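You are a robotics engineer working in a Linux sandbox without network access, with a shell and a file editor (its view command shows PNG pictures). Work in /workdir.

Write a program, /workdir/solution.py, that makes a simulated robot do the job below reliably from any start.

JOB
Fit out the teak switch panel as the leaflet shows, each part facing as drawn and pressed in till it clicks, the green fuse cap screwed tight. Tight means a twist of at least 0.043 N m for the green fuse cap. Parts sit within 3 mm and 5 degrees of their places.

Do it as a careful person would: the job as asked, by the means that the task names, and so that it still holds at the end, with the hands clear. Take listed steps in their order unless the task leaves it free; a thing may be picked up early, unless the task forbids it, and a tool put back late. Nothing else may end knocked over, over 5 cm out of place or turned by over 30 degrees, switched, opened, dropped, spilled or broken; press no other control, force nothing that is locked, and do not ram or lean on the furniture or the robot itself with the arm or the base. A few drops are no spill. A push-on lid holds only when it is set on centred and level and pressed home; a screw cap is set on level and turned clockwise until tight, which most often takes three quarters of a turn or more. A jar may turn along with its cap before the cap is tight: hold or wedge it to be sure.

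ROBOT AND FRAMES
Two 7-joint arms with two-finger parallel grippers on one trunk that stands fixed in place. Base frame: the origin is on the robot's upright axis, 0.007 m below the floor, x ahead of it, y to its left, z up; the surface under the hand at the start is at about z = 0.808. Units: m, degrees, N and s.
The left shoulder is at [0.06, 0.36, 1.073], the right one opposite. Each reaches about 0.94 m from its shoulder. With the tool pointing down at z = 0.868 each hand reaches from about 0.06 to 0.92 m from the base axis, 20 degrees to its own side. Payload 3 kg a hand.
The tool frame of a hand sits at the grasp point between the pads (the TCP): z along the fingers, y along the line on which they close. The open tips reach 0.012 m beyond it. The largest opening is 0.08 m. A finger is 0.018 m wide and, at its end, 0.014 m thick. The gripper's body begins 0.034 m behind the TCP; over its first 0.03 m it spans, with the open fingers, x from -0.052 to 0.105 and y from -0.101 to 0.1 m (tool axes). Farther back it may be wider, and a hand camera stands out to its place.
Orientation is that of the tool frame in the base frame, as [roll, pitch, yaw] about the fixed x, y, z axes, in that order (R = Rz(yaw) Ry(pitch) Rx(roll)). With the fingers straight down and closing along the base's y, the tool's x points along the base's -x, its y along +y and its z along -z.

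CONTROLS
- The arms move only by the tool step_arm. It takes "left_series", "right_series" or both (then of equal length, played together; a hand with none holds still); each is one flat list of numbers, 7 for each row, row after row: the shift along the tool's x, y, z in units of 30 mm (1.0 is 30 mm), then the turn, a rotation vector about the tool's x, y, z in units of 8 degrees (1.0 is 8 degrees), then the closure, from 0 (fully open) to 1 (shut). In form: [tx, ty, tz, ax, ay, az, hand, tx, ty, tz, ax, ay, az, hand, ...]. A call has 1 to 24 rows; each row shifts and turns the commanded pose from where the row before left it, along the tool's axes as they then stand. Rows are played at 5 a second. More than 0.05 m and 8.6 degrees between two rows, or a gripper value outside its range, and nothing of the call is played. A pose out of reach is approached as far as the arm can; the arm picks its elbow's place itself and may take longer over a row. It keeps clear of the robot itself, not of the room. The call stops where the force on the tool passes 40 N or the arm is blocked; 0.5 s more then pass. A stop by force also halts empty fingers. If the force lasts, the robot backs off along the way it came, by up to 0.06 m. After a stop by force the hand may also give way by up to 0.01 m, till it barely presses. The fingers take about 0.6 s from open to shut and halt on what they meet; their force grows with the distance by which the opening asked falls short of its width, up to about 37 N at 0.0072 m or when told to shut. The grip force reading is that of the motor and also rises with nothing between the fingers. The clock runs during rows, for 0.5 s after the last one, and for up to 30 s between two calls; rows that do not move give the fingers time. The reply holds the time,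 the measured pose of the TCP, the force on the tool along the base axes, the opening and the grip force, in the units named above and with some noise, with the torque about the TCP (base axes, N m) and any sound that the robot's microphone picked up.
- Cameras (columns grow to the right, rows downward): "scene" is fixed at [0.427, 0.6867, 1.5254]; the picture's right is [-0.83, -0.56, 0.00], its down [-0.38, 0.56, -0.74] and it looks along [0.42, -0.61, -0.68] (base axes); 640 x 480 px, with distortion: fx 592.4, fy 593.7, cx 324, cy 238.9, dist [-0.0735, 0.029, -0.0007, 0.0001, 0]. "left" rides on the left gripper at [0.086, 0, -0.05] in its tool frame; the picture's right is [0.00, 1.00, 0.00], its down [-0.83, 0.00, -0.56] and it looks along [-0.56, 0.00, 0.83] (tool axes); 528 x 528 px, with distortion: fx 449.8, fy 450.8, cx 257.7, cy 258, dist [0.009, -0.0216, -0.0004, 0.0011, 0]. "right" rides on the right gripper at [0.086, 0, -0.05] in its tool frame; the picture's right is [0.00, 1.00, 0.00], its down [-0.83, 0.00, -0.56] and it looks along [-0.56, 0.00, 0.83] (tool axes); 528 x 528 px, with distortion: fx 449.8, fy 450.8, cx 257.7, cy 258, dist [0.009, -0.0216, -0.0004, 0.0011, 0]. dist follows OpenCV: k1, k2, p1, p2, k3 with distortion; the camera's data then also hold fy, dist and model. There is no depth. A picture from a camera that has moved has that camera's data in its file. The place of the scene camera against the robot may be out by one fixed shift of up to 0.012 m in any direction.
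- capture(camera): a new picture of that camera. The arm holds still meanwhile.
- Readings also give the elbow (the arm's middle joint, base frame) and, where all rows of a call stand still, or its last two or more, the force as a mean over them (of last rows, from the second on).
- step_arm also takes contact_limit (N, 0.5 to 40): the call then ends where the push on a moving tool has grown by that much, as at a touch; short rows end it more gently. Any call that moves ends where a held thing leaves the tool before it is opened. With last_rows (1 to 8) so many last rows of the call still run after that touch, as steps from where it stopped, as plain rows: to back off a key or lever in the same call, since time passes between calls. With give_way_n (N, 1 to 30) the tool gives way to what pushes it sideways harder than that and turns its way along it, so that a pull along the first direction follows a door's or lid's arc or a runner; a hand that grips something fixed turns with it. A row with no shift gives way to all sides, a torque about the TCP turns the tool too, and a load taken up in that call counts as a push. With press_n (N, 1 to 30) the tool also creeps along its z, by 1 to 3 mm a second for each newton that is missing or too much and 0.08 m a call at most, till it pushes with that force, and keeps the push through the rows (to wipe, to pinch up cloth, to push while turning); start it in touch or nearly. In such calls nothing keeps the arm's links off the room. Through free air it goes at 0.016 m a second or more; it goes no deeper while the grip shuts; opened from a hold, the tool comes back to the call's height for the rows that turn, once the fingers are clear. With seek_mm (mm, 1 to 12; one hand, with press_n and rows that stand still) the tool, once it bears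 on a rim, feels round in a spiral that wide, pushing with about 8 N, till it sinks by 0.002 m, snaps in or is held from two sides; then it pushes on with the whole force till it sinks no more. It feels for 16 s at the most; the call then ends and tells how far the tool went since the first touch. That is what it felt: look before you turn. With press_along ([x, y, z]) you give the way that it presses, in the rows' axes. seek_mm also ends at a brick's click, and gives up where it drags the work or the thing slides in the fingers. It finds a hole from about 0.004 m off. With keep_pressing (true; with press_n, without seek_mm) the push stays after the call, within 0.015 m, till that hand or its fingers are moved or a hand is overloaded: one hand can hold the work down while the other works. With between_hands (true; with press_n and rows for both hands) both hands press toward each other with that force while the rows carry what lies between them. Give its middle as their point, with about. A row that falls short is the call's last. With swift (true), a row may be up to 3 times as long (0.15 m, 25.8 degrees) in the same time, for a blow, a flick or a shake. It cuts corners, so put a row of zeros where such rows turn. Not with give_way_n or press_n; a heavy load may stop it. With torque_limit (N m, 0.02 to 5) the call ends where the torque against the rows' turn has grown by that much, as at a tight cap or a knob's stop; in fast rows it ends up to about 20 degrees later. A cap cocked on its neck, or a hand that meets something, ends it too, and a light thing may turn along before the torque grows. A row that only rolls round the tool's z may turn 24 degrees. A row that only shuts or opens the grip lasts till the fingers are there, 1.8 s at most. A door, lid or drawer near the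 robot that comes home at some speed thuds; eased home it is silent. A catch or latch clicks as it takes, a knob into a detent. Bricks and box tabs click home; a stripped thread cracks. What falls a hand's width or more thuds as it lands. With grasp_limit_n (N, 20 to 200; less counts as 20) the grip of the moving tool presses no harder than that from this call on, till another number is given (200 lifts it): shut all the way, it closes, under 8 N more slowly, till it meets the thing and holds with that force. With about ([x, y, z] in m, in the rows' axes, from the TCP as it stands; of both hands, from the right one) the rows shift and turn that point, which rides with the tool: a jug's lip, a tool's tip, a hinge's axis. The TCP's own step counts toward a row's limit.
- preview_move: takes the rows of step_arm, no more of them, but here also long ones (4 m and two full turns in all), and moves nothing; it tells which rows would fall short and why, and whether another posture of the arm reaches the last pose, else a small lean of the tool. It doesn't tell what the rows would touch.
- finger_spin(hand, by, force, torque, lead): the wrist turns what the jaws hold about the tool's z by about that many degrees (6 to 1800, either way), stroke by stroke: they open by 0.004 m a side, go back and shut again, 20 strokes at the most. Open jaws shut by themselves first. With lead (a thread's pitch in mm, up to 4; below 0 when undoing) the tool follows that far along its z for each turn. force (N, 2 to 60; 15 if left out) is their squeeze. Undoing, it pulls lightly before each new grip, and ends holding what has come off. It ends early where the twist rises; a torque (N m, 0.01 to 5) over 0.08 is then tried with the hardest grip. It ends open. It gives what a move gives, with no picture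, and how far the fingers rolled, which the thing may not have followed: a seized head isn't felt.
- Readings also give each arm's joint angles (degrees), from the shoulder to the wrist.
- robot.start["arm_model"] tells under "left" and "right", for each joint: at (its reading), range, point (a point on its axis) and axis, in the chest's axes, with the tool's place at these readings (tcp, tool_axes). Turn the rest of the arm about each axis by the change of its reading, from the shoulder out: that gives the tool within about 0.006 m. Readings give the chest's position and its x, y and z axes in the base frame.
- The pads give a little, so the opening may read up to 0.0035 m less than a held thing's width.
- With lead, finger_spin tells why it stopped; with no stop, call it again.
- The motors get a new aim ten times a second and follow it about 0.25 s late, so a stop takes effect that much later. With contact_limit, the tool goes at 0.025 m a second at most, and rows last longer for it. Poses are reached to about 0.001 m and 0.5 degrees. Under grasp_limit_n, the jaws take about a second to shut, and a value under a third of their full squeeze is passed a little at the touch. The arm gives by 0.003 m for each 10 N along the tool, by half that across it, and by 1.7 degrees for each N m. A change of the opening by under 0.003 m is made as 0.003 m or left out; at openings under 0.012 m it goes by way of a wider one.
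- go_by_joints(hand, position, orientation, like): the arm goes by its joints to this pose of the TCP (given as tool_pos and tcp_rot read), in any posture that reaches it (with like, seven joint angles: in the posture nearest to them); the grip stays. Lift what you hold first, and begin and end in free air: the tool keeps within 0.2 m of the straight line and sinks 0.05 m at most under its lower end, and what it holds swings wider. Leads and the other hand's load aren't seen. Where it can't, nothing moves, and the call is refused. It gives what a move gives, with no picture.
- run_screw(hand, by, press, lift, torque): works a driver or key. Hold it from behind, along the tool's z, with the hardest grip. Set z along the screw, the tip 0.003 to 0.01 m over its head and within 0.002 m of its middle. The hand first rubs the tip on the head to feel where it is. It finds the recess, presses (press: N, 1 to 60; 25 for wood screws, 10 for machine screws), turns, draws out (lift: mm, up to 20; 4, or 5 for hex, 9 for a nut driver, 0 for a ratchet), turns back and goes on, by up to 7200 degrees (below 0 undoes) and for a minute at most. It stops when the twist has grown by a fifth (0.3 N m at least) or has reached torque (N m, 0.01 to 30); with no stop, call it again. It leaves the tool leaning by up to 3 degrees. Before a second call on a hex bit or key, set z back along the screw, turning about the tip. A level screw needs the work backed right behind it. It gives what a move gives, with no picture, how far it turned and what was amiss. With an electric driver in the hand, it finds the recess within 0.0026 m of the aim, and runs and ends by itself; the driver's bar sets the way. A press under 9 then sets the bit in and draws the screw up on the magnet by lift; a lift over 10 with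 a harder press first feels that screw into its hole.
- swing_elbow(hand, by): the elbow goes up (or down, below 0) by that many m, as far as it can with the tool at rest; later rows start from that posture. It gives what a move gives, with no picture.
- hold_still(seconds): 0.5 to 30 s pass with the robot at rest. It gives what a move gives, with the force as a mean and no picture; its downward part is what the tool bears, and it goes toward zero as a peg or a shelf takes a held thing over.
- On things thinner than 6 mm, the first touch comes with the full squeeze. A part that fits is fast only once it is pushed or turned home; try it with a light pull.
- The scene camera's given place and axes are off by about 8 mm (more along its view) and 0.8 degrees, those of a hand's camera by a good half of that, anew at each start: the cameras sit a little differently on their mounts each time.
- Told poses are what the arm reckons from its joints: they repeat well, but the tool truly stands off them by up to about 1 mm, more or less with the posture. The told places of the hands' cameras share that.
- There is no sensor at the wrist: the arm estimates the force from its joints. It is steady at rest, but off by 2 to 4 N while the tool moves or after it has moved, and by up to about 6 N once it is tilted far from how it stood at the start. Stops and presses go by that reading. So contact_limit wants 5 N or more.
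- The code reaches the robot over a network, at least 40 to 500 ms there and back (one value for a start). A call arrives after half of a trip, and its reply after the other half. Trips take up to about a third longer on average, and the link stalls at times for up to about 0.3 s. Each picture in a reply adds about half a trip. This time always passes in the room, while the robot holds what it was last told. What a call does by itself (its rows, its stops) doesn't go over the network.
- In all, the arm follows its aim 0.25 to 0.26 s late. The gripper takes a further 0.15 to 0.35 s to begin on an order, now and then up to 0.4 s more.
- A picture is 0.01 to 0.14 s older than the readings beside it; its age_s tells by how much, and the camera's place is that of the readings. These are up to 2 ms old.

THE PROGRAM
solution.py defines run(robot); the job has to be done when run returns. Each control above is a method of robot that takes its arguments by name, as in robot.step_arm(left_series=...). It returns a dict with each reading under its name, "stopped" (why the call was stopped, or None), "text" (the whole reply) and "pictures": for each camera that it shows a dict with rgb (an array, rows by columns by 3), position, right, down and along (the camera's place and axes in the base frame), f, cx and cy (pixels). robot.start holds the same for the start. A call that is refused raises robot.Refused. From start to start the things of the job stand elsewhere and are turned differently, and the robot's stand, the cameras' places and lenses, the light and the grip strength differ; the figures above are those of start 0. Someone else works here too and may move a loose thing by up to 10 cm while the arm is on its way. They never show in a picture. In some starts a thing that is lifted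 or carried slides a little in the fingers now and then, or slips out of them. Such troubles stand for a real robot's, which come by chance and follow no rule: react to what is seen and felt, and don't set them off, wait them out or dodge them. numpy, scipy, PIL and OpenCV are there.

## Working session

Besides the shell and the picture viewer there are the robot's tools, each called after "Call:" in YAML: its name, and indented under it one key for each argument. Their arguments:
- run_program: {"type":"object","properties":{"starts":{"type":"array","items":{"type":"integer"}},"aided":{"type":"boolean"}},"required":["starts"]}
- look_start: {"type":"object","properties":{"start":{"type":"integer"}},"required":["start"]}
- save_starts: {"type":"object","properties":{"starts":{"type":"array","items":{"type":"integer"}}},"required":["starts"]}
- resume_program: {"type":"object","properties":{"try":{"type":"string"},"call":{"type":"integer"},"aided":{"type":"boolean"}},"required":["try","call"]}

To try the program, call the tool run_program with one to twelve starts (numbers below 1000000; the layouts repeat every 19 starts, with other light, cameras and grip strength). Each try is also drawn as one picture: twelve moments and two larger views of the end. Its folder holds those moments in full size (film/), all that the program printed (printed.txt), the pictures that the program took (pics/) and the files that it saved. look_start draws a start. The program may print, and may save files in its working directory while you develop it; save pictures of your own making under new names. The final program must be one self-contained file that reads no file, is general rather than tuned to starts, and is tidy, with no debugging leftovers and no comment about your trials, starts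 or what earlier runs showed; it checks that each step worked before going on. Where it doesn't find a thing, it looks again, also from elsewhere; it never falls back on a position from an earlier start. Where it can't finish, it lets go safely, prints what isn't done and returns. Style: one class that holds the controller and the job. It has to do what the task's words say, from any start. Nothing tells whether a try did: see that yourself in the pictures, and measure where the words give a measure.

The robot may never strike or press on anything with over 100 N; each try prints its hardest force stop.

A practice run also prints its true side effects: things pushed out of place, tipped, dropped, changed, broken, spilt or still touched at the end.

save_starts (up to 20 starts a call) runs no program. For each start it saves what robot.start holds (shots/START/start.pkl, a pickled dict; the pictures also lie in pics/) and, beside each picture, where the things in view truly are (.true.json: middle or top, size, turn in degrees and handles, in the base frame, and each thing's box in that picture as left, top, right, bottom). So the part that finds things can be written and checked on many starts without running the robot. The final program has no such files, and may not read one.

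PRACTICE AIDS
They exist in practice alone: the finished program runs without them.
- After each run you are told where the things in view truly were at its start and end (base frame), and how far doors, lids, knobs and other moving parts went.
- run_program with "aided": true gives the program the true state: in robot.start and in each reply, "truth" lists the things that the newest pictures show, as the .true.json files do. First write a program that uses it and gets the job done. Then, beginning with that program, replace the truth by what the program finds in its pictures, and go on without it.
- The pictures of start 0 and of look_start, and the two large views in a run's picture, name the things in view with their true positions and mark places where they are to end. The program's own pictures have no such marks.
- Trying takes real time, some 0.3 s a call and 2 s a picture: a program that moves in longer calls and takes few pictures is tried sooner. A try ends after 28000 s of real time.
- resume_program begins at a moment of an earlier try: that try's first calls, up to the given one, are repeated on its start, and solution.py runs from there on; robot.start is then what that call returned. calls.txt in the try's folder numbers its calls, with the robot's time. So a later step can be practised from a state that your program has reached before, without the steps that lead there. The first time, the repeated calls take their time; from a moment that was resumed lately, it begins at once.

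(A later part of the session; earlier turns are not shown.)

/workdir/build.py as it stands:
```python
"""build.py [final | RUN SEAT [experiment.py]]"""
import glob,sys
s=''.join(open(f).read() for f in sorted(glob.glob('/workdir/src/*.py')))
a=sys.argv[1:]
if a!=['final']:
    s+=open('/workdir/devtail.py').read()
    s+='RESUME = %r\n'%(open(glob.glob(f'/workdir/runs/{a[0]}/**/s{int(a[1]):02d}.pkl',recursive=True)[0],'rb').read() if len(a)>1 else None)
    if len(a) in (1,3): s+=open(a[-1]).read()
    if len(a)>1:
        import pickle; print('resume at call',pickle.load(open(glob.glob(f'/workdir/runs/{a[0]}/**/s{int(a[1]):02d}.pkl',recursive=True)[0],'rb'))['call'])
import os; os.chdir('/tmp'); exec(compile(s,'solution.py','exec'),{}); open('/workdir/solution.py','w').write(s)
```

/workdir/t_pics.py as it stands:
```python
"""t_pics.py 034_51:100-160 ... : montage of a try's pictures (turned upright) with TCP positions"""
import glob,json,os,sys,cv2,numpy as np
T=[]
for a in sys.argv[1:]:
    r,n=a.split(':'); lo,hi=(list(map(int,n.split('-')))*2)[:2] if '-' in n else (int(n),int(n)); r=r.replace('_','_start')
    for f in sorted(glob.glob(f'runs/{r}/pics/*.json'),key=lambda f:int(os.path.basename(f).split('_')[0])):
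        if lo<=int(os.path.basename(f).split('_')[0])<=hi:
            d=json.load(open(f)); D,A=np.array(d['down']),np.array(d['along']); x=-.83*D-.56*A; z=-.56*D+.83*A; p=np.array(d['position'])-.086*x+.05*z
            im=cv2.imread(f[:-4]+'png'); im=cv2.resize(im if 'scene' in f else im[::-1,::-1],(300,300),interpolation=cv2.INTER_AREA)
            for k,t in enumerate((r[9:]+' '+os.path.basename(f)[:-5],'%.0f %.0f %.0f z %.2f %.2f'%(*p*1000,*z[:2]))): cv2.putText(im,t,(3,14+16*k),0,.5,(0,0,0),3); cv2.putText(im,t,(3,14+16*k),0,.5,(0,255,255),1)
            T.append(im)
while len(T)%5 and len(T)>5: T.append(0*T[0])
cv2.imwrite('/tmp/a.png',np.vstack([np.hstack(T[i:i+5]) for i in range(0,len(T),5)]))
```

View /tmp/a.png

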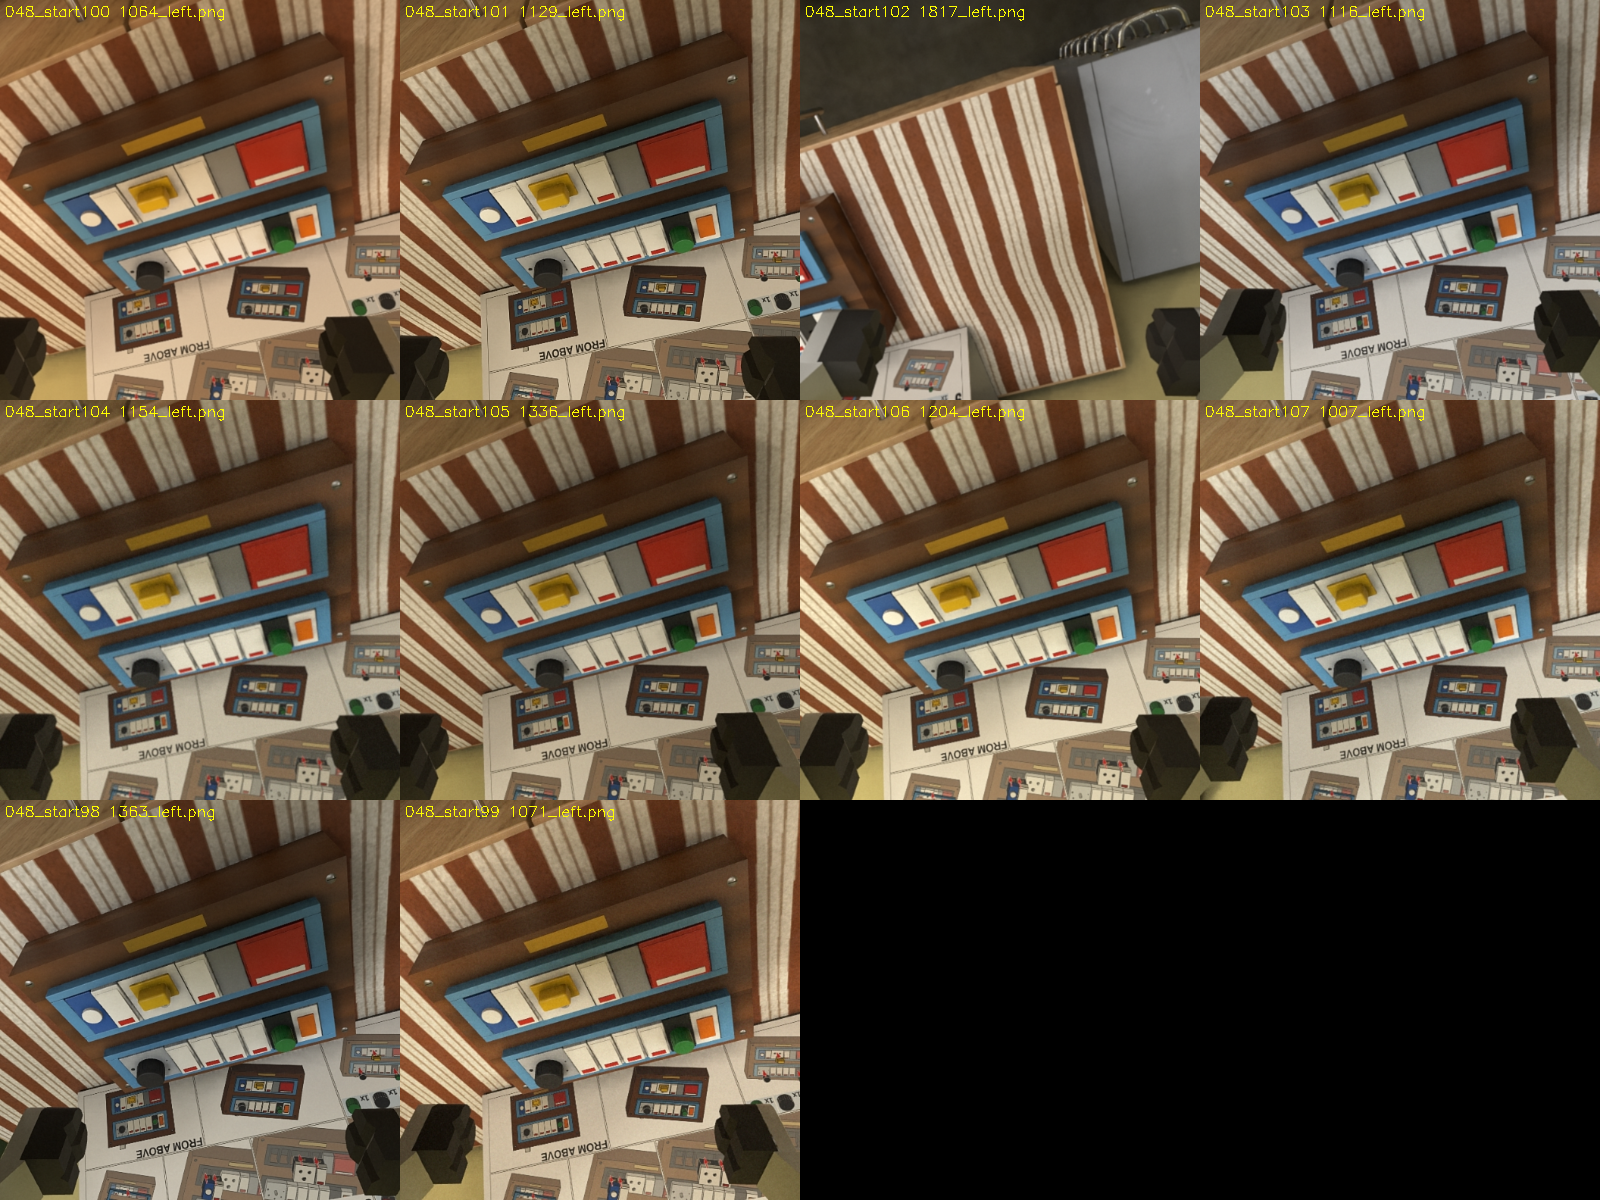

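```bash
cd /workdir && python t_pics.py 048_102:1089-1114 048_102:1169-1180 048_102:1236-1248 048_102:1304-1434 048_102:1479-1504; cat src/f_looking.py
```

```text
    # Looking.

    def things(self, *left_out):
        """Shapes and poses of what may stand in a camera's way."""
        standing = [self.panel, self.leaflet, *self.loose, *self.fitted]
        return [(thing.form, thing.pose) for thing in standing if not any(thing is t for t in left_out)]

    def look(self, arm):
        picture = self.call("capture", camera=arm.name)["pictures"][arm.name]
        tool = camera_pose(picture) @ inverse(arm.told_mount)
        jaw = shift(y=self.reply[arm.name + "_opening"] / 2)
        view = Record(tool=tool, pose=tool @ arm.mount, fx=picture["f"], fy=picture.get("fy", picture["f"]),
                      cx=picture["cx"], cy=picture["cy"], dist=picture.get("dist", [0] * 5), tones=None,
                      rgb=cv2.GaussianBlur(picture["rgb"].astype(np.float32), (0, 0), 0.7),
                      fingers=[(FINGER, tool @ turn("z", a) @ jaw) for a in (0, 180)])
        if self.panel:
            self.balance(arm, view)
        return view

    def balance(self, arm, view):
        """Sets a picture's colours against the cloth, or from close by against how it has looked so far."""
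        cream = np.median(arm.creams, axis=0)
        view.close = view.tool[2, 3] < self.panel.pose[2, 3] + 0.11
        cloth = ground_grid(self.table, (-0.135, 0.26), (-0.385, 0.385), 4 * MM).reshape(-1, 3)
        pixels, inside = project(view, cloth)
        inside[inside] = ~hidden(cloth[inside], view.pose[:3, 3], self.things() + view.fingers)
        if inside.sum() > 1200 and not view.close:
            cream, mean = cream_of(view.rgb, pixels[inside])
            arm.creams.append(mean)
        view.tones = tones_of(view.rgb) - np.float32(cream)
        view.tones[(view.rgb.max(-1) > 248) & (view.rgb.min(-1) > 200), 1:] = PAINTS["white"][1:3]

    def look_at(self, arm, point, facing, reach):
        """Takes a picture of a point, with the tool facing as asked or as near to that as is safe."""
        changes = list(itertools.product((0, 12, 24), range(0, 360, 45), range(-60, 61, 20), (1, 1.2, 1.5)))
        poses = []
        for tilt, toward, yaw, farther in changes:
            turned = lean(tilt, toward) @ turn("z", yaw) @ facing
            poses.append(shift(*point - apply(turned @ arm.mount, [0, 0, reach * farther])) @ turned)
        return self.look_from(arm, np.array(poses), abs(np.array(changes)) @ [0.08, 0, 0.04, 4])

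    def look_from(self, arm, poses, fees):
        """Takes a picture from the best of some tool poses that the arm gets to."""
        arm.opening = OPEN
        for _ in range(3):
            costs = self.effort(arm, poses, np.full(len(poses), OPEN), moving=True) + self.qualms(arm, poses)
            if self.try_travel(arm, poses[np.argmin(costs + fees)]):
                return self.look(arm)
        raise RuntimeError(f"the {arm.name} arm does not get to where it has to look")

    def set_room(self, pose):
        """Takes the pose in which the panel is first found, and with it that of the table and the leaflet."""
        self.panel = Record(name="panel", form=PANEL, pose=pose)
        self.table = pose @ shift(z=-PANEL_HEIGHT)
        self.leaflet = Record(form=LEAFLET, pose=self.table @ LEAFLET_PLACE)
        self.map_out()

    def move_panel(self, pose):
        """Follows the panel and what is fitted to it, where it has slid over the table."""
        gone = inverse(self.panel.pose) @ pose
        motion = self.panel.pose @ shift(*gone[:2, 3]) @ turn("z", heading(gone[:, 0])) @ inverse(self.panel.pose)
        if np.linalg.norm(apply(gone, PANEL.corners) - PANEL.corners, axis=1).max() > 1.5 * MM:
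            for thing in [self.panel, *self.fitted]:
                thing.pose = motion @ thing.pose

    def find_panel(self):
        for arm, (x, y) in itertools.product(self.arms, ((0.56, 0.03), (0.5, 0.25), (0.45, -0.05))):
            self.travel(arm, shift(x, y * arm.side, arm.shoulder[2] + 0.03) @ DOWN)
            found = spot_panel(self.look(arm), np.arange(0.79, 0.92, 0.012), range(-30, 31, 3))
            if found.support > 0.55:
                self.set_room(shift(*found.pose[:3, 3]) @ turn("z", heading(found.pose[:, 0])))
                return
        raise RuntimeError("the panel is not in sight")

    def calibrate(self, arm):
        """Measures how the hand's camera truly sits, from pictures of the panel from five sides."""
        pose, sightings = self.panel.pose, []
        toward = heading(pose[:3, 3] - arm.shoulder)
        for yaw, tilt in ((0, 20), (70, 8), (0, 0), (-70, 8), (-150, 30)):
            facing = lean(tilt, toward) @ turn("z", toward + arm.side * yaw) @ DOWN
            view = self.look_at(arm, apply(pose, [-0.015, 0, 0]), facing, 0.255)
            view.tones = None
            heights, yaws = pose[2, 3] + np.arange(-3, 4) * 6 * MM, heading(pose[:, 0]) + np.r_[-1.5, 0, 1.5]
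            found = max(spot_panel(view, heights, yaws),
                        fit(PANEL, pose, [view], (15, 15, 15, 1.5, 1.5, 4), axes=pose, reaches=(4, 2, 1.2)),
                        key=lambda result: result.support)
            if found.support > 0.6:
                doubt = np.linalg.inv(found.sharpness) + np.diag([0.3, 0.3, 0.3, 0.08, 0.08, 0.08]) ** 2
                weight = np.linalg.inv(np.linalg.cholesky(doubt))
                sightings.append((view.tool, inverse(view.pose) @ found.pose, weight))
                arm.mount, pose = adjust_mount(arm.mount, arm.told_mount, pose, sightings)
        if len(sightings) < 3:
            raise RuntimeError(f"the {arm.name} camera does not make out the panel")
        return pose

    def survey(self):
        """Finds the panel and the loose parts anew, and looks from elsewhere while any is amiss."""
        views, ahead = [], heading(self.table[:, 0])
        for outlooks in OUTLOOKS:
            self.map_out()
            for arm in sorted(self.arms, key=lambda arm: -distance(arm.aim, arm.home)):
                for x, y, yaw, tilt in outlooks + self.chance.normal(0, [0.005, 0.005, 4, 1], (len(outlooks), 4)):
                    facing = lean(tilt, ahead) @ turn("z", ahead + arm.side * yaw) @ DOWN
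                    views.append(self.look_at(arm, apply(self.table, [x, y * arm.side, 0]), facing, 0.325))
            self.follow_panel(views)
            self.gather(views)
            if not self.amiss():
                break
        self.map_out()

    def follow_panel(self, views):
        def fit_at(guess):
            return fit(assembly(len(self.fitted)), guess, plain, (8, 8, 1, 0.2, 0.2, 4), reaches=(6, 3, 1.5))

        plain, pose = [Record(**vars(view) | {"tones": None}) for view in views], self.panel.pose
        seen = fit_at(pose)
        for view in plain:
            if seen.support < 0.45:
                guess = spot_panel(view, [pose[2, 3]], heading(pose[:, 0]) + np.arange(-30, 31, 3)).pose
                seen = max(seen, fit_at(guess), key=lambda found: found.support)
        if seen.support > 0.35:
            self.move_panel(seen.pose)

    def wanted(self):
        return [seat.name for seat in SEATS[len(self.fitted):]] + ["block"]

    def amiss(self):
        """The names of the parts that have not been made out clearly."""
        return Counter(self.wanted()[:-1]) - Counter(part.name for part in self.loose if rating(part) > 1.45)

    def gather(self, views):
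        """Makes out the loose parts: where they were, at rest on the table, in the open seat, or astray."""
        known, self.loose = self.loose, []
        others, seat = self.things(), SEATS[len(self.fitted)]
        guesses = [(part.name, part.pose) for part in known]
        guesses += propose(set(self.wanted()), views, self.table, (-0.17, 0.3), (-0.42, 0.42), others)
        found = [examine(name, pose, views, others) for name, pose in guesses]
        found += [examine(seat.name, self.panel.pose @ seat.place @ turn("x", tilt) @ shift(z=z), views, others, ASKEW)
                  for z in np.arange(MM, seat.entry, 3 * MM) for tilt in (-15, 0, 15)]
        self.name_parts(found, known, views)
        for name in self.amiss():
            self.loose = [part for part in self.loose if rating(part) > 1.45]
            for poses in self.strays(name, views):
                finds = [examine(name, pose, views, self.things(), ASKEW, (4, 3, 2, 1.2)) for pose in poses]
                found += finds
                if any(rating(part) > 1.5 and convincing(part) and self.can_lie(part) for part in finds):
                    break
            self.name_parts(found, known, views)

    def strays(self, name, views):
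        """Sets of poses to try for a part that has fallen: lying on the panel, wedged in a slot, or anyhow."""
        yield [pose for level in (0, 12 * MM) for _, pose in
               propose([name], views, self.panel.pose @ shift(z=level), (-0.12, 0.12), (-0.15, 0.15), self.things())]
        yield [self.panel.pose @ seat.place @ shift(pitch / 8 * MM, 0, 13 * MM) @ turn("y", pitch) @ turn("z", yaw)
               for seat in SEATS[len(self.fitted):] for family in (NARROW, WIDE) if {name, seat.name} <= set(family)
               for pitch in range(-45, 46, 15) for yaw in range(0, 360 // TURNS_ALIKE[name], 180)]
        self.map_out()
        surface = np.dstack([relief_cells(), self.relief[0] - MARGINS[0]])[::2, ::2]
        surface[inland(surface) < 0, 2] = 10
        yield from hunt(name, apply(self.table, surface), views, self.things(), self.chance)

    def can_lie(self, part):
        """Whether a find is clear of the panel's wood, the table, the leaflet and other parts, and does not float."""
        points = apply(part.pose, part.form.edge)
        by_panel, over = apply(inverse(self.panel.pose), points), apply(inverse(self.table), points)
        outside = depth(PANEL.hulls[0], by_panel)
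        in_row = (abs(abs(by_panel[:, 0]) - max(ROWS) * MM) < 0.024) & (by_panel[:, 2] > -0.026)
        return (in_row[outside < -2.5 * MM].all() and outside.max() > 7 * MM and inland(over.mean(0)) > 0
                and -3.5 * MM < over[:, 2].min() < (0.07 if outside.min() < 0.02 else 0.036)
                and depth(LEAFLET.hulls[0], apply(inverse(self.leaflet.pose), points.mean(0))) > 5 * MM
                and not any(overlap(part, other) for other in self.loose + self.fitted))

    def name_parts(self, found, known, views):
        """Takes the best finds as the loose parts, and shares the wanted names out among them."""
        self.loose = []
        for part in sorted(filter(convincing, found), key=lambda part: -part.merit):
            if self.can_lie(part):
                self.loose.append(part)
        wanted = self.wanted()
        options = [readings(part, views, self.things(part)) for part in self.loose]
        worth = np.zeros((len(options), len(wanted)))
        for (i, named), (j, name) in itertools.product(enumerate(options), enumerate(wanted)):
            if name in named:
                stayed = any(old.name == name and distance(old.pose, named[name].pose) < 5 * MM for old in known)
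                worth[i, j] = max(named[name].merit / (named[name].sight + 300) + 0.05 * stayed, 0)
        self.loose = []
        for i, j in zip(*linear_sum_assignment(worth, maximize=True)):
            if worth[i, j] > 0.5 * worth[i].max():
                part = options[i][wanted[j]]
                part.odds = {name: min(rating(other) - rating(part), 0) for name, other in options[i].items()}
                self.loose.append(part)

    def check_neighbours(self, view, part):
        """Makes sure that the things around a part still lie as they did, and refreshes their poses."""
        for other in self.loose:
            if other is not part and distance(other.pose, part.pose) < 0.15:
                others = self.things(other) + [(part.form, part.pose)]
                seen = examine(other.name, other.pose, [view], others, (2, 2, 0.5, 1, 1, 2), (3, 1.5))
                if seen.sight > 250 and rating(seen) < 0.4:
                    raise RuntimeError(f"the {other.name} is no longer where it was")
                if seen.sight > 400 and rating(seen) > 1.7:
                    other.pose = seen.pose

    def recognise(self, view, part):
        """Corrects a part's name and facing where a close picture plainly shows otherwise."""
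        others = self.things(part)
        believed = examine(part.name, part.pose, [view], others, (1, 1, 1, 1, 1, 2), (2, 1.2))
        best = max(readings(part, [view], others, (1, 1, 1, 1, 1, 2)).values(),
                   key=lambda option: rating(option) + part.odds[option.name] * (option.name != part.name))
        if rating(best) + part.odds[best.name] < rating(believed) + 0.2 or best.name not in self.wanted():
            return True
        kin = [other for other in self.loose if other.name == best.name != part.name]
        if kin:
            mistaken = max(kin, key=lambda other: other.odds[part.name])
            mistaken.name, mistaken.form = part.name, part.form
        part.name, part.form, part.pose = best.name, best.form, best.pose
        return False

    def review(self, view, part):
        """Refreshes a part's pose from a close picture."""
        self.check_neighbours(view, part)
        seen = max((examine(part.name, shift(x * MM, y * MM) @ part.pose, [view], self.things(part),
                            (3, 3, 0.7, 1, 1, 4), (3, 2, 1.2)) for x in (-3, 0, 3) for y in (-3, 0, 3)),
                   key=lambda found: rating(found) - 30 * distance(found.pose, part.pose))
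        part.pose = seen.pose
        if not self.recognise(view, part):
            seen = examine(part.name, part.pose, [view], self.things(part))
        if rating(seen) < 1.3:
            raise RuntimeError(f"the {part.name} is no longer where it was")

    def check_square(self, view, part):
        """Measures how far a part that was pinched askew has come square to the pads."""
        square = view.tool @ inverse(part.grasp)
        unmoved = min(view.tool @ inverse(part.picked) @ part.pose @ symmetries(part.name),
                      key=lambda pose: angle(pose, square))
        if angle(unmoved, square) > 10:
            seen = max((examine(part.name, shift(*y * MM * view.tool[:3, 1]) @ pose, [view], (),
                                (1.5, 2, 1.5, 1, 1, 1), (2, 1.5, 0.7), view.tool)
                        for pose in [square, *straight(square, unmoved, sweep=4)] for y in (-3, 0, 3)), key=rating)
            part.grasp = inverse(seen.pose) @ view.tool

    def check_hold(self, arm, view):
        """Measures how the part sits in the fingers, and tells whether that is about as it was thought to."""
        def trial(x, z, pitch, twist, freedom):
            pose = view.tool @ shift(x * MM, 0, z * MM) @ turn("y", pitch) @ turn("z", twist) @ inverse(part.grasp)
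            return examine(part.name, pose, [view], (), (3, 0.7, 3, *freedom), (3, 1.5, 0.7), view.tool)

        def merit(seen):
            length, found = traced(part.form, seen.pose, view)
            slid, turned = np.linalg.norm(departure(seen.pose, expected, view.tool).reshape(2, 3), axis=1)
            doubt = (seen is not steady) + slid ** 0.5 + (turned > 2) * (1 + turned ** 0.5)
            return 2 * (found - 0.3 * length) / max(usual, length / 1.3) + 0.3 * seen.colour - 0.1 * doubt

        part = arm.held
        if self.reply[arm.name + "_opening"] < part.width - 6 * MM:
            raise RuntimeError(f"the {part.name} has left the fingers")
        expected = view.tool @ inverse(part.grasp)
        usual = traced(part.form, expected, view)[0] + 1
        steady = examine(part.name, expected, [view], (), (1, 0.4, 0.15, 0.2, 0.15, 0.3), (1.5, 0.7),
                         view.tool @ turn("y", -55))
        trials = [steady]
        for x, z in itertools.product((-3, 0, 3), (-3, 0, 3, 6)):
            trials += [trial(x, z, 0, 0, (1, 0.3, 1)), *(trial(x, z, a, 0, (1, 4, 1)) for a in (-8, 0, 8))]
        if max(trials, key=merit).support < 0.5:
            shifts = (-12, -6, 0, 6, 12)
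            wide = [*itertools.product(shifts, shifts, range(-45, 46, 15), [0]),
                    *itertools.product(shifts[1:4], shifts[1:4], (-15, 0, 15), (-20, -10, 10, 20))]
            trials += [trial(*start, (3, 5, 3)) for start in wide]
        seen = max(trials, key=merit)
        if rating(seen) < 1 or seen.support < 0.25:
            raise RuntimeError(f"the {part.name} is not made out in the fingers")
        part.pose, part.support = seen.pose, seen.support
        self.recognise(view, part)
        part.grasp = inverse(part.pose) @ view.tool
        return distance(part.pose, expected) < 2.5 * MM and angle(part.pose, expected) < 3

    def sight(self, view, host, *carried):
        """The pose of the panel or the block, as the arm that took a close picture reckons it."""
        form = assembly(len(self.fitted)) if host is self.panel else host.form
        others = self.things(host, *self.fitted) + [(part.form, part.pose) for part in carried]
        plain = [Record(**vars(view) | {"tones": None})]
        fits = [fit(form, host.pose, plain, (1.5, 1.5, 1, 0.1, 0.1, 0.4), others, reaches=(2, 1, 0.6))]
        fits += [fit(form, host.pose @ shift(x * MM, y * MM), plain, (4, 4, 0.7, 0.1, 0.1, 3), others,
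                     reaches=(3, 2, 1, 0.6)) for x in (-5, 0, 5) for y in (-5, 0, 5)]
        seen = max(fits, key=lambda found: found.support - 10 * distance(found.pose, host.pose))
        a_slot_off = [fit(form, seen.pose @ shift(y=y * MM), plain, (1.5, 1.5, 1, 0.1, 0.1, 1), others,
                          reaches=(2, 1, 0.6)).support for y in (-PITCH, PITCH)]
        least, lead = (0.42, 0.09) if distance(seen.pose, host.pose) > 2 * MM else (0.35, 0.17)
        if seen.support < max(least, max(a_slot_off) - lead):
            raise RuntimeError(f"the {host.name} is no longer where it was")
        if host is self.panel:
            self.move_panel(seen.pose)
        return seen.pose

    def check_seated(self, view, part, place, entry):
        """Measures how a part stands over its place."""
        others = self.things(part)
        seen = max((examine(part.name, shift(z=z) @ place, [view], others, (1, 1, 2, 2, 2, 2), (2, 1, 0.7))
                    for z in np.arange(MM, entry, 2 * MM)), key=rating)
        part.pose = seen.pose
        if rating(seen) < 1.25 or angle(seen.pose, place) > 8 or not self.recognise(view, part):
            raise RuntimeError(f"the {part.name} does not stand in its seat")

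    def inspect(self):
        """Looks the finished panel over from two sides, to be sure that each part is still in its seat."""
        self.map_out()
        ahead, views = heading(self.table[:, 0]), []
        for arm in self.arms:
            facing = lean(10, ahead) @ turn("z", ahead - 20 * arm.side) @ DOWN
            views.append(self.look_at(arm, apply(self.panel.pose, [-0.02, 0, 0]), facing, 0.28))
        self.follow_panel(views)
        for part in self.fitted:
            colour, sight = colour_match(part.form, part.pose, views, self.things(part))
            if colour <= -0.3 * sight:
                raise RuntimeError(f"the {part.name} is not made out in its seat")
```

View /tmp/a.png

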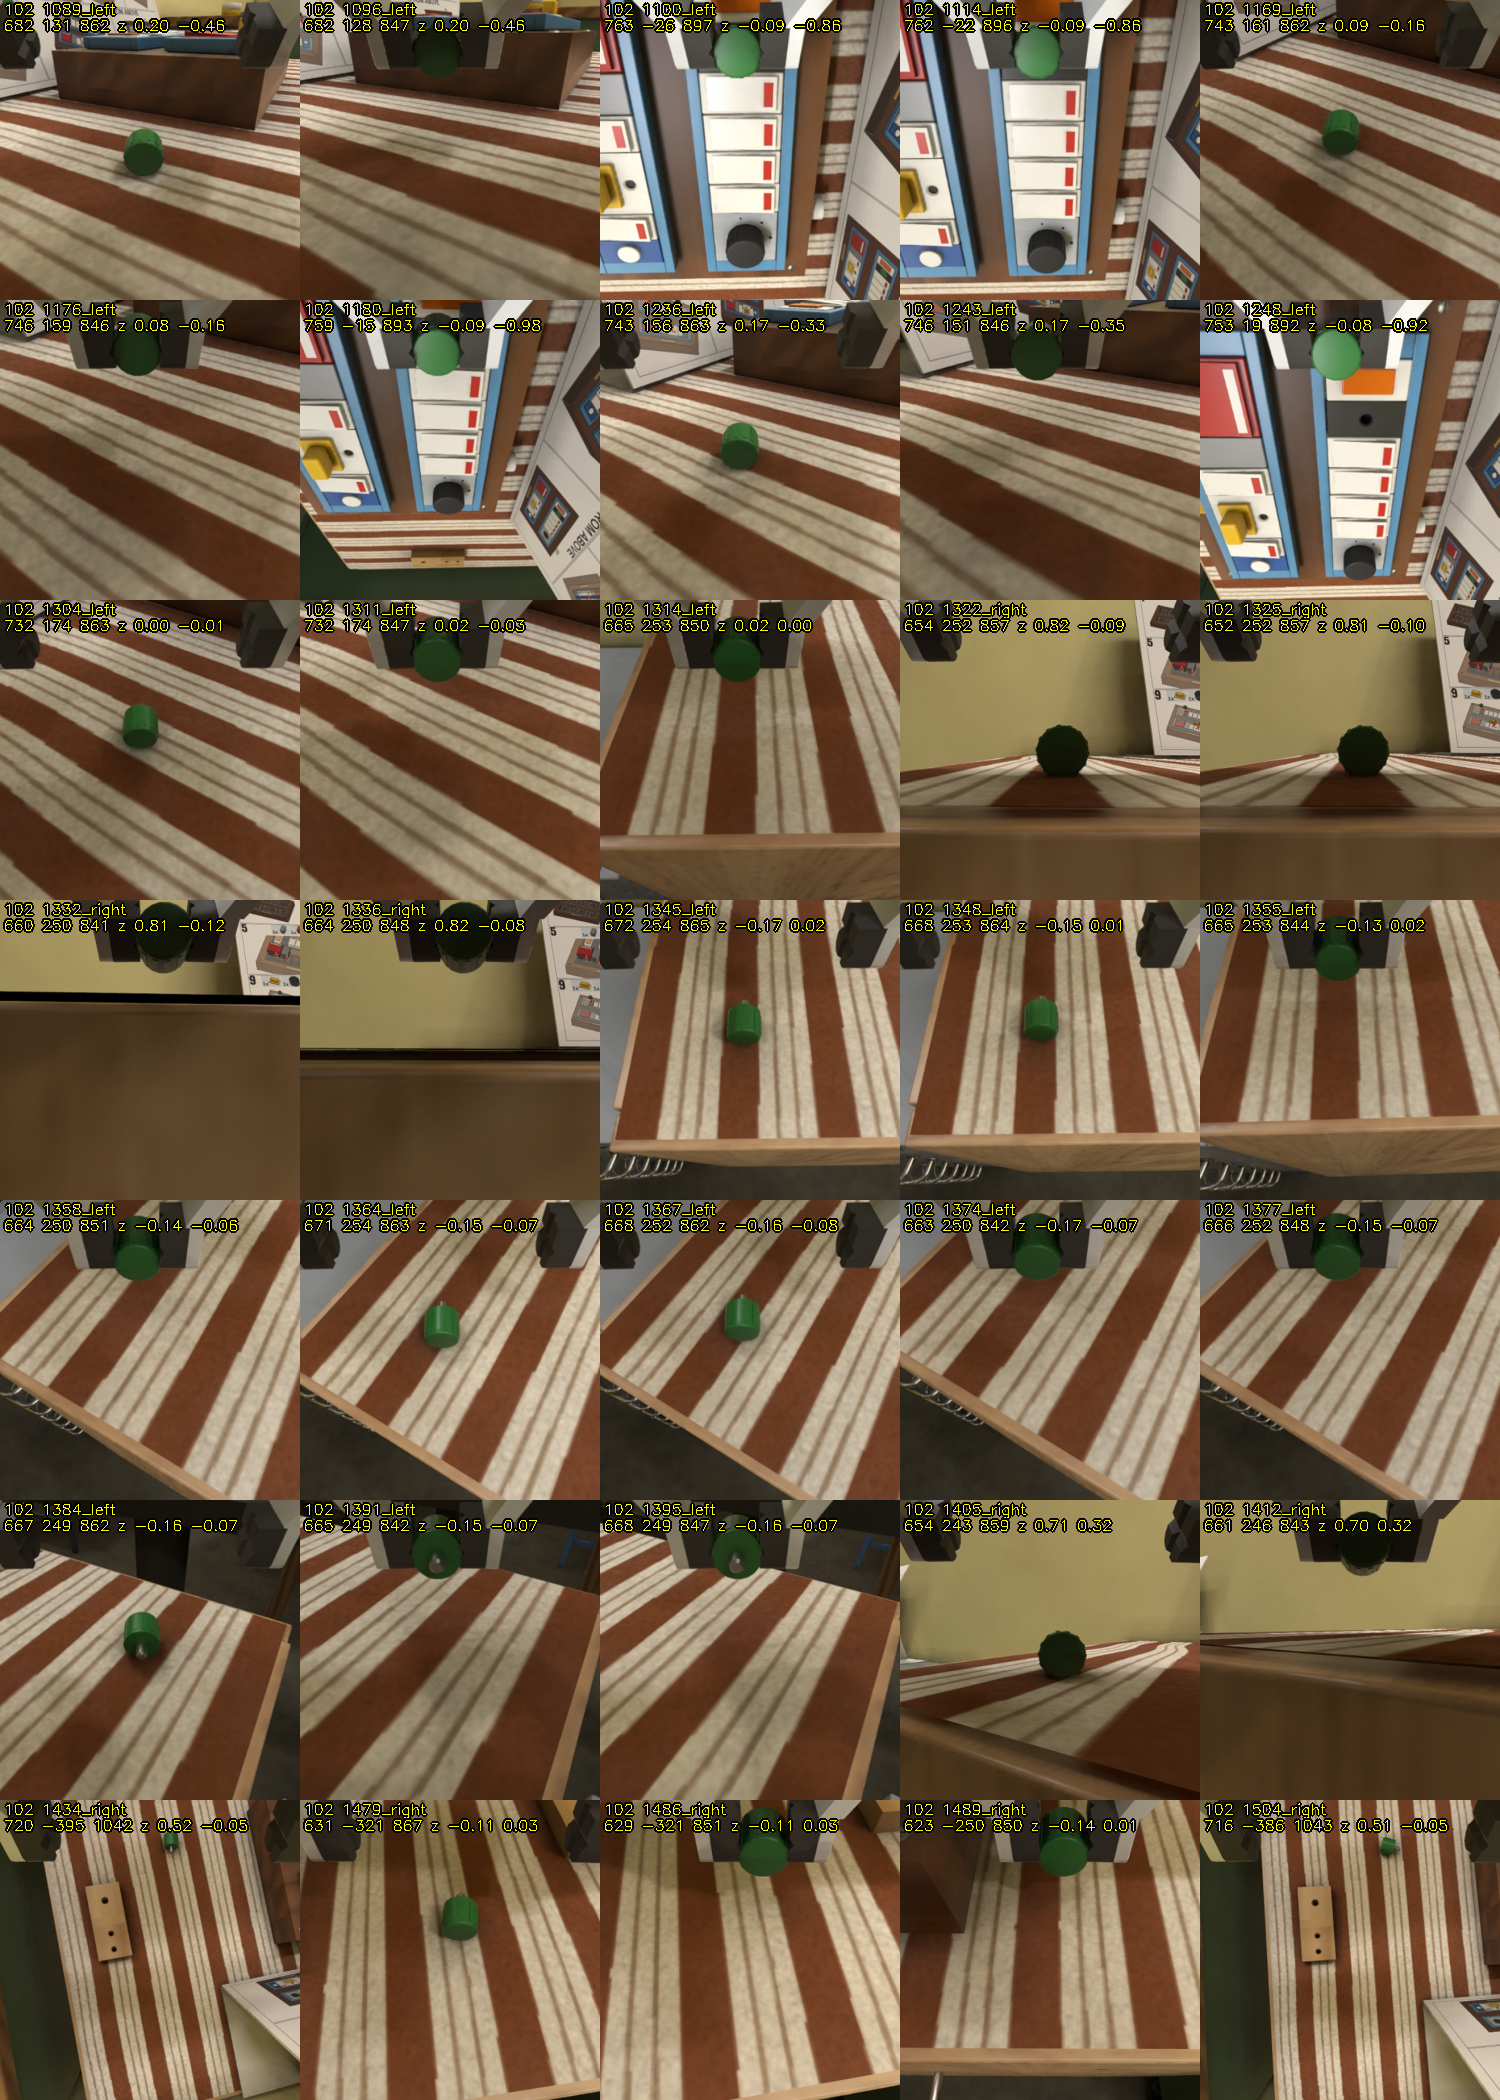

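```bash
cd /workdir && python build.py
```

```text
(no output)
```

Call:
run_program:
  starts: [102,104]

```text
start 102: the program ran to its end; ended at 3237 s after 1575 calls; force stops 0; side effects: none; picture: runs/049_start102/film.png
truly, at the start (base frame, m): pilot lamp module middle [0.629, -0.25, 0.813], turned -93.0 degrees; fuse holder module middle [0.664, -0.328, 0.813], turned 5.0 degrees; white switch module middle [0.768, 0.24, 0.813], turned 68.0 degrees; white switch module middle [0.654, 0.225, 0.813], turned 102.0 degrees; white switch module middle [0.671, 0.288, 0.813], turned -14.0 degrees; white switch module middle [0.934, 0.233, 0.813], turned 137.0 degrees; fan regulator module middle [0.771, 0.077, 0.823], turned -96.0 degrees; red main switch module middle [0.821, -0.439, 0.82], turned 103.0 degrees; grey blank module middle [0.833, 0.236, 0.813], turned -95.0 degrees; white switch module middle [0.58, -0.174, 0.813], turned 86.0 degrees; socket module middle [0.734, -0.262, 0.819], turned -87.0 degrees; white switch module middle [0.585, -0.429, 0.82], turned -88.0 degrees; blue bell push module middle [0.661, 0.098, 0.813], turned -135.0 degrees; blue cover frame middle [0.903, 0.155, 0.807], turned -6.0 degrees; blue cover frame middle [0.848, -0.362, 0.807], turned -6.0 degrees; green fuse cap middle [0.6, -0.35, 0.811], turned 175.0 degrees
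truly, at the end (base frame, m): pilot lamp module middle [0.765, -0.009, 0.844], turned -96.0 degrees; fuse holder module middle [0.763, -0.032, 0.843], turned -96.0 degrees; white switch module middle [0.753, -0.124, 0.845], turned -96.0 degrees; white switch module middle [0.758, -0.078, 0.845], turned -96.0 degrees; white switch module middle [0.755, -0.101, 0.845], turned -96.0 degrees; white switch module middle [0.673, -0.069, 0.845], turned -96.0 degrees; fan regulator module middle [0.75, -0.158, 0.847], turned -96.0 degrees; red main switch module middle [0.68, -0.012, 0.844], turned -96.0 degrees; grey blank module middle [0.676, -0.046, 0.843], turned 84.0 degrees; white switch module middle [0.633, -0.277, 0.82], turned 74.0 degrees; socket module middle [0.67, -0.103, 0.843], turned -96.0 degrees; white switch module middle [0.761, -0.055, 0.845], turned -96.0 degrees; blue bell push module middle [0.661, 0.098, 0.813], turned -135.0 degrees; blue cover frame middle [0.903, 0.155, 0.807], turned -6.0 degrees; blue cover frame middle [0.848, -0.362, 0.807], turned -6.0 degrees; green fuse cap middle [0.6, -0.35, 0.811], turned 175.0 degrees
!! put_down #260 something lies where the fuse holder was to be set down
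!! steer #793 the right arm falls short of its aim
!! steer #866 the right arm falls short of its aim
!! sight #949 the panel is no longer where it was
!! sight #1014 the panel is no longer where it was
!! sight #1095 the panel is no longer where it was
!! rake #1186 the switch cannot be taken hold of
!! rake #1233 the switch cannot be taken hold of
!! rake #1275 the switch cannot be taken hold of
!! rake #1358 the switch cannot be taken hold of
!! rake #1445 the switch cannot be taken hold of
!! rake #1489 the switch cannot be taken hold of
!! rake #1571 the switch cannot be taken hold of
!! fill #1571 the switch could not be fitted
Stopping: the switch could not be fitted. Left to fit: switch, bell push, cover frame, cover frame, socket guard, knob, fuse cap.
fitted 11 calls 1575 cpu 1072

start 104: the program ran to its end; ended at 1986 s after 1054 calls; force stops 0; side effects: none; picture: runs/049_start104/film.png
truly, at the start (base frame, m): pilot lamp module middle [0.666, -0.129, 0.808], turned 138.0 degrees; fuse holder module middle [0.646, -0.28, 0.808], turned 83.0 degrees; white switch module middle [0.634, 0.213, 0.808], turned 93.0 degrees; white switch module middle [0.648, 0.35, 0.808], turned -137.0 degrees; white switch module middle [0.662, 0.429, 0.808], turned 90.0 degrees; white switch module middle [0.886, 0.416, 0.808], turned -52.0 degrees; fan regulator module middle [0.743, 0.228, 0.818], turned -126.0 degrees; red main switch module middle [0.741, -0.114, 0.815], turned -105.0 degrees; grey blank module middle [0.739, 0.407, 0.808], turned 120.0 degrees; white switch module middle [0.658, -0.201, 0.815], turned -65.0 degrees; socket module middle [0.745, -0.199, 0.813], turned -169.0 degrees; white switch module middle [0.816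, -0.108, 0.808], turned -161.0 degrees; blue bell push module middle [0.642, 0.276, 0.808], turned -83.0 degrees; blue cover frame middle [0.878, 0.327, 0.802], turned 3.0 degrees; blue cover frame middle [0.908, -0.192, 0.802], turned 3.0 degrees; green fuse cap middle [0.68, -0.331, 0.806], turned -162.0 degrees
truly, at the end (base frame, m): pilot lamp module middle [0.771, 0.139, 0.839], turned 93.0 degrees; fuse holder module middle [0.772, 0.116, 0.838], turned 93.0 degrees; white switch module middle [0.689, 0.065, 0.84], turned -87.0 degrees; white switch module middle [0.774, 0.07, 0.84], turned -87.0 degrees; white switch module middle [0.776, 0.047, 0.84], turned -87.0 degrees; white switch module middle [0.777, 0.024, 0.84], turned -87.0 degrees; fan regulator module middle [0.779, -0.01, 0.842], turned -87.0 degrees; red main switch module middle [0.686, 0.123, 0.839], turned -87.0 degrees; grey blank module middle [0.688, 0.088, 0.837], turned 93.0 degrees; white switch module middle [0.773, 0.093, 0.84], turned -87.0 degrees; socket module middle [0.691, 0.031, 0.838], turned -87.0 degrees; white switch module middle [0.693, -0.004, 0.84], turned -87.0 degrees; blue bell push module middle [0.695, -0.027, 0.839], turned 93.0 degrees; blue cover frame middle [0.775, 0.059, 0.848], turned -87.0 degrees; blue cover frame middle [0.69, 0.054, 0.848], turned 93.0 degrees; green fuse cap middle [0.772, 0.116, 0.858], turned -42.0 degrees
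!! review #164 the fuse holder is no longer where it was
All parts have clicked home and the fuse cap is tight.
fitted 18 calls 1054 cpu 305
```

```bash
cd /workdir && grep -E 'sight panel' runs/049_start102/log.txt | awk '{print $NF}' | tr '\n' ' '; echo; grep -B8 '!! put_down #260' runs/049_start102/log.txt | cut -c1-190; sed -n '/== seat 11/,/!! rake #1186/p' runs/049_start102/log.txt | grep -v -E 'swing|G20|go_by' | cut -c1-190; cat t_sight.py
```

```text
0.37 0.61 0.26 0.22 0.24 0.24 0.42 0.47 0.49 0.75 0.48 0.43 0.38 0.50 0.44 0.59 0.56 0.58 0.43 0.52 0.36 0.37 0.38 0.52 0.40 0.38 0.36 
    #244  r CL [761.4 -43.1 883.1] F [-2.2 -1.4  2.3] op 44.0 
    steer #250 [761.7 -42.3 883.3] [0.01, -0.5, 0.17, 0.26, -0.07, 0.05]
    #251  r CL [761.7 -42.8 882. ] F [-1.9 -1.2  2.8] op 44.0 TOUCH7
    #253  r {'press_n': 8, 'seek_mm': 3} [762.5 -45.2 875.4] F [-3.7  1.4  4. ] op 44.0 the right tool went since the first touch: [0.0007, -0.0023, -0.0066] stopped in row 3 (right hand): i
   MISS
   hold #258 [ 0.  -0.   0.1 -0.  -0.   0. ] sup 0.70 op 44.0 
   put #258 [ -54.7 -306.8   22. ] up 1.0 57
    #259  r CL [ 627.6 -377.9  837.1] F [ 2.2 -1.  -3.1] op 44.0 TOUCH16
   !! put_down #260 something lies where the fuse holder was to be set down
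== seat 11 switch #770 cpu 359
  pick #770 right switch [-129.4  -96.5   11.4] cost 40.4 w 45/54 29v > 60 final tcp [ -0.  -10.    7.2]
   review #774 switch [ 2.5 -3.5  0.8 -0.7 -0.5  0.2] sup 0.70 col 0.81 
  pick #774 right switch [-126.6  -99.8   12.2] cost 38.5 w 45/54 30v > 60 final tcp [ -0.  -10.    7.2]
   review #777 switch [ 0.   0.1 -0.4 -0.1 -0.5 -0. ] sup 0.69 col 0.80 
   #780  r CL [ 568.9 -172.4  823.7] F [-0.4 -0.6  0.4] op 54.0 
   hold #784 [ 0.1  0.3 -0.9 -0.4  1.9  0.1] sup 0.68 op 44.3 
   hold #789 [-0.1 -0.  -0.  -0.  -0.   0. ] sup 0.64 op 44.3 
   sight panel [-0.0, 0.0, 1.9, -0.21, -0.02, -0.01] sup 0.38
   insert #789 58
    #790  r CL [ 664.8 -146.6  882.4] F [-3.4  0.6  3.4] op 44.3 
    !! steer #793 the right arm falls short of its aim 
 joints [1.5, 0.3, -27.0, 114.7, -0.1, 65.0, -0.8] [-15.7, 34.6, 27.3, 111.6, 65.6, 46.2, 49.1]
   #800  r CL [ 640.1 -276.8  847.6] F [-3.8 -0.9  2. ] op 44.3 
   #801  r CL [ 640.7 -278.4  825.9] F [-1.4  0.1  1.7] op 44.3 TOUCH10
 survey: missing {} switch -52,-189,13 up0.1 r1.95 #847 cpu 403
  pick #847 right switch [ -52.2 -188.6   12.6] cost 4.6 w 45/54 29v > 55 [  -8.2 -248.3   22. ] tcp [-0.  -7.7 10.9]
   review #851 switch [ 0.8  0.6 -0.4  1.4 -0.1  0. ] sup 0.71 col 0.96 
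   #854  r CL [ 641.6 -279.5  823.6] F [-3.5 -0.5  1.8] op 54.0 
   hold #858 [ 0.5  0.3 -1.4 -0.1  1.4 -0.3] sup 0.69 op 44.3 
   hold #862 [-0.5 -0.   1.1 -0.1 -0.1  0.1] sup 0.69 op 44.3 
   sight panel [-0.0, 0.03, 2.5, -0.24, 0.03, -0.07] sup 0.36
   insert #862 54
    #863  r CL [ 666.6 -148.7  887.5] F [-3.9  0.8  2.4] op 44.3 
    !! steer #866 the right arm falls short of its aim 
 joints [8.3, 0.6, -34.1, 114.6, 0.5, 64.9, -1.3] [-1.3, 30.5, 12.0, 111.7, 70.1, 49.4, 50.1]
   #872  r CL [ 642.1 -275.3  845.4] F [-2.6 -1.5  2. ] op 44.3 
   #873  r CL [ 642.2 -275.4  824.5] F [-3.1 -1.   2.1] op 44.3 TOUCH10
 survey: missing {} switch -51,-184,13 up0.1 r1.75 #917 cpu 434
  pick #917 right switch [ -51.4 -183.6   12.9] cost 4.2 w 45/54 25v > 60 [ -23.2 -197.3   22. ] tcp [-0.  -5.2  8.5]
   review #921 switch [ 0.8  0.4 -0.7  0.2 -0.1 -0.1] sup 0.68 col 0.91 
   #924  r CL [ 642.3 -272.2  820.9] F [-2.4  0.3  1.4] op 54.0 
   hold #928 [-0.4  0.1 -0.7  0.   0.   0. ] sup 0.66 op 44.6 
   hold #932 [ 0.  0. -0.  0.  0. -0.] sup 0.65 op 44.6 
   put #932 [ -23.2 -197.3   22. ] up 1.0 60
    #933  r CL [ 671.5 -286.4  833.9] F [-2.2  0.7  3. ] op 44.6 
  pick #935 right switch [ -23.1 -197.6   23.2] cost 0.2 w 45/54 0 > 17 final tcp [0.  0.  8.7]
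   review #939 switch [-0.9  2.3  0.4 -0.1  0.3  0.8] sup 0.67 col 0.90 
   #942  r CL [ 668.9 -279.7  834. ] F [-0.9 -0.5  0.8] op 53.5 
   hold #946 [ 0.   0.1 -0.2  0.1  0.  -0.1] sup 0.72 op 44.3 
   hold #949 [ 0.   0.1 -0.1  0.1  0.  -0.1] sup 0.73 op 44.3 
   !! sight #949 the panel is no longer where it was
   #954  r CL [ 669.2 -281.1  845.4] F [-1.1 -0.6  1. ] op 44.3 
   #955  r CL [ 669.2 -280.9  834.1] F [-1.1 -0.8 -0.3] op 44.3 TOUCH7
 survey: missing {} switch -24,-197,24 up1.0 r1.72 #1000 cpu 469
  pick #1000 right switch [ -24.1 -196.9   24.3] cost 0.2 w 45/54 0 > 29 final tcp [0.  0.  8.7]
   review #1004 switch [ 0.5  0.4 -0.6 -0.   0.8  0.3] sup 0.66 col 0.89 
   #1007  r CL [ 670.  -280.9  834.1] F [-1.7 -1.1  0.6] op 54.0 
   hold #1011 [-0.1  0.1 -0.3  0.3  0.1 -0.1] sup 0.71 op 44.3 
   hold #1014 [ 0.1  0.  -0.   0.1  0.  -0.1] sup 0.74 op 44.3 
   !! sight #1014 the panel is no longer where it was
   #1019  r CL [ 660.9 -269.3  846.2] F [-1.  -1.   0.2] op 44.3 
   #1020  r CL [ 661.3 -268.8  834.1] F [-0.4 -1.1 -0.7] op 44.3 TOUCH7
 survey: missing {} switch -33,-186,24 up1.0 r1.76 #1063 cpu 492
  pick #1063 right switch [ -33.4 -185.5   24.5] cost 5.3 w 45/54 35 > 35 [  -8.2 -248.3   22. ] tcp [-0.  -2.7  9.3]
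   review #1067 switch [ 0.8 -0.6 -1.1 -0.2 -0.1  0.3] sup 0.57 col 0.86 
   #1070  r CL [ 662.  -271.5  834.9] F [-2.9 -1.   2.1] op 54.0 
   hold #1074 [-0.1  0.3 -0.1  0.   0.   0. ] sup 0.63 op 44.3 
   hold #1078 [-0.   0.   0.   0.1  0.   0. ] sup 0.64 op 44.3 
   put #1078 [  -8.2 -248.3   22. ] up 1.0 35
    #1079  r CL [ 681.2 -331.3  834.8] F [ 0.8 -1.4  0.3] op 44.3 
  pick #1081 right switch [  -7.9 -248.1   23.3] cost 1.5 w 45/54 10 > 49 final tcp [-0.   6.7  8.1]
   review #1084 switch [-0.2 -0.3 -0.2 -0.3  0.  -0.1] sup 0.69 col 0.89 
   #1087  r CL [ 675.  -338.4  832.8] F [-0.6 -1.4  0.3] op 54.0 
   hold #1091 [-0.2  0.2 -0.4 -0.   0.   0. ] sup 0.70 op 44.3 
   hold #1095 [ 0.  -0.   0.  -0.1 -0.   0.1] sup 0.68 op 44.3 
   !! sight #1095 the panel is no longer where it was
   #1101  r CL [ 632.  -283.1  844.4] F [-0.5 -1.4  0.7] op 44.3 
   #1102  r CL [ 632.9 -283.4  832.7] F [-1.2 -1.7 -1. ] op 44.3 TOUCH7
 survey: missing {'cover frame': 1} switch -60,-196,24 up1.0 r1.65 #1186 cpu 615
  !! rake #1186 the switch cannot be taken hold of
"""support of sights against one slot off"""
from dev import *
import dev,re
def go(a):
    run,c=a; J,arm,v=reload(run,c); F=[]; f0=dev.fit
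    def f(*a,**k): F.append(f0(*a,**k)); return F[-1]
    carried=[]
    try:
        if arm.held: J.check_hold(arm,v); carried=[arm.held]
    except RuntimeError: pass
    dev.fit=f
    try: J.sight(v,J.panel,*carried); ok=1
    except RuntimeError: ok=0
    dev.fit=f0
    return run[:3]+run[9:],c,len(J.fitted),bool(arm.held),ok,round(max(x.support for x in F[:10]),2).item(),round(max(x.support for x in F[10:]),2).item()
if __name__=='__main__':
    from multiprocessing import Pool
    A=[(f.split('/')[1],int(f[-14:-10])) for a in sys.argv[1:] for f in sorted(glob.glob(f'runs/{a}*/o*_sight.jpg'))]+[('029_start22',979)]
    cv2.setNumThreads(1); R=Pool(2).map(go,A,1); print(len(R),R[-1])
    print(*sorted(R,key=lambda r:r[5])[:14],sep='\n'); print(); print(*sorted(R,key=lambda r:r[5]-r[6])[:12],sep='\n')
```

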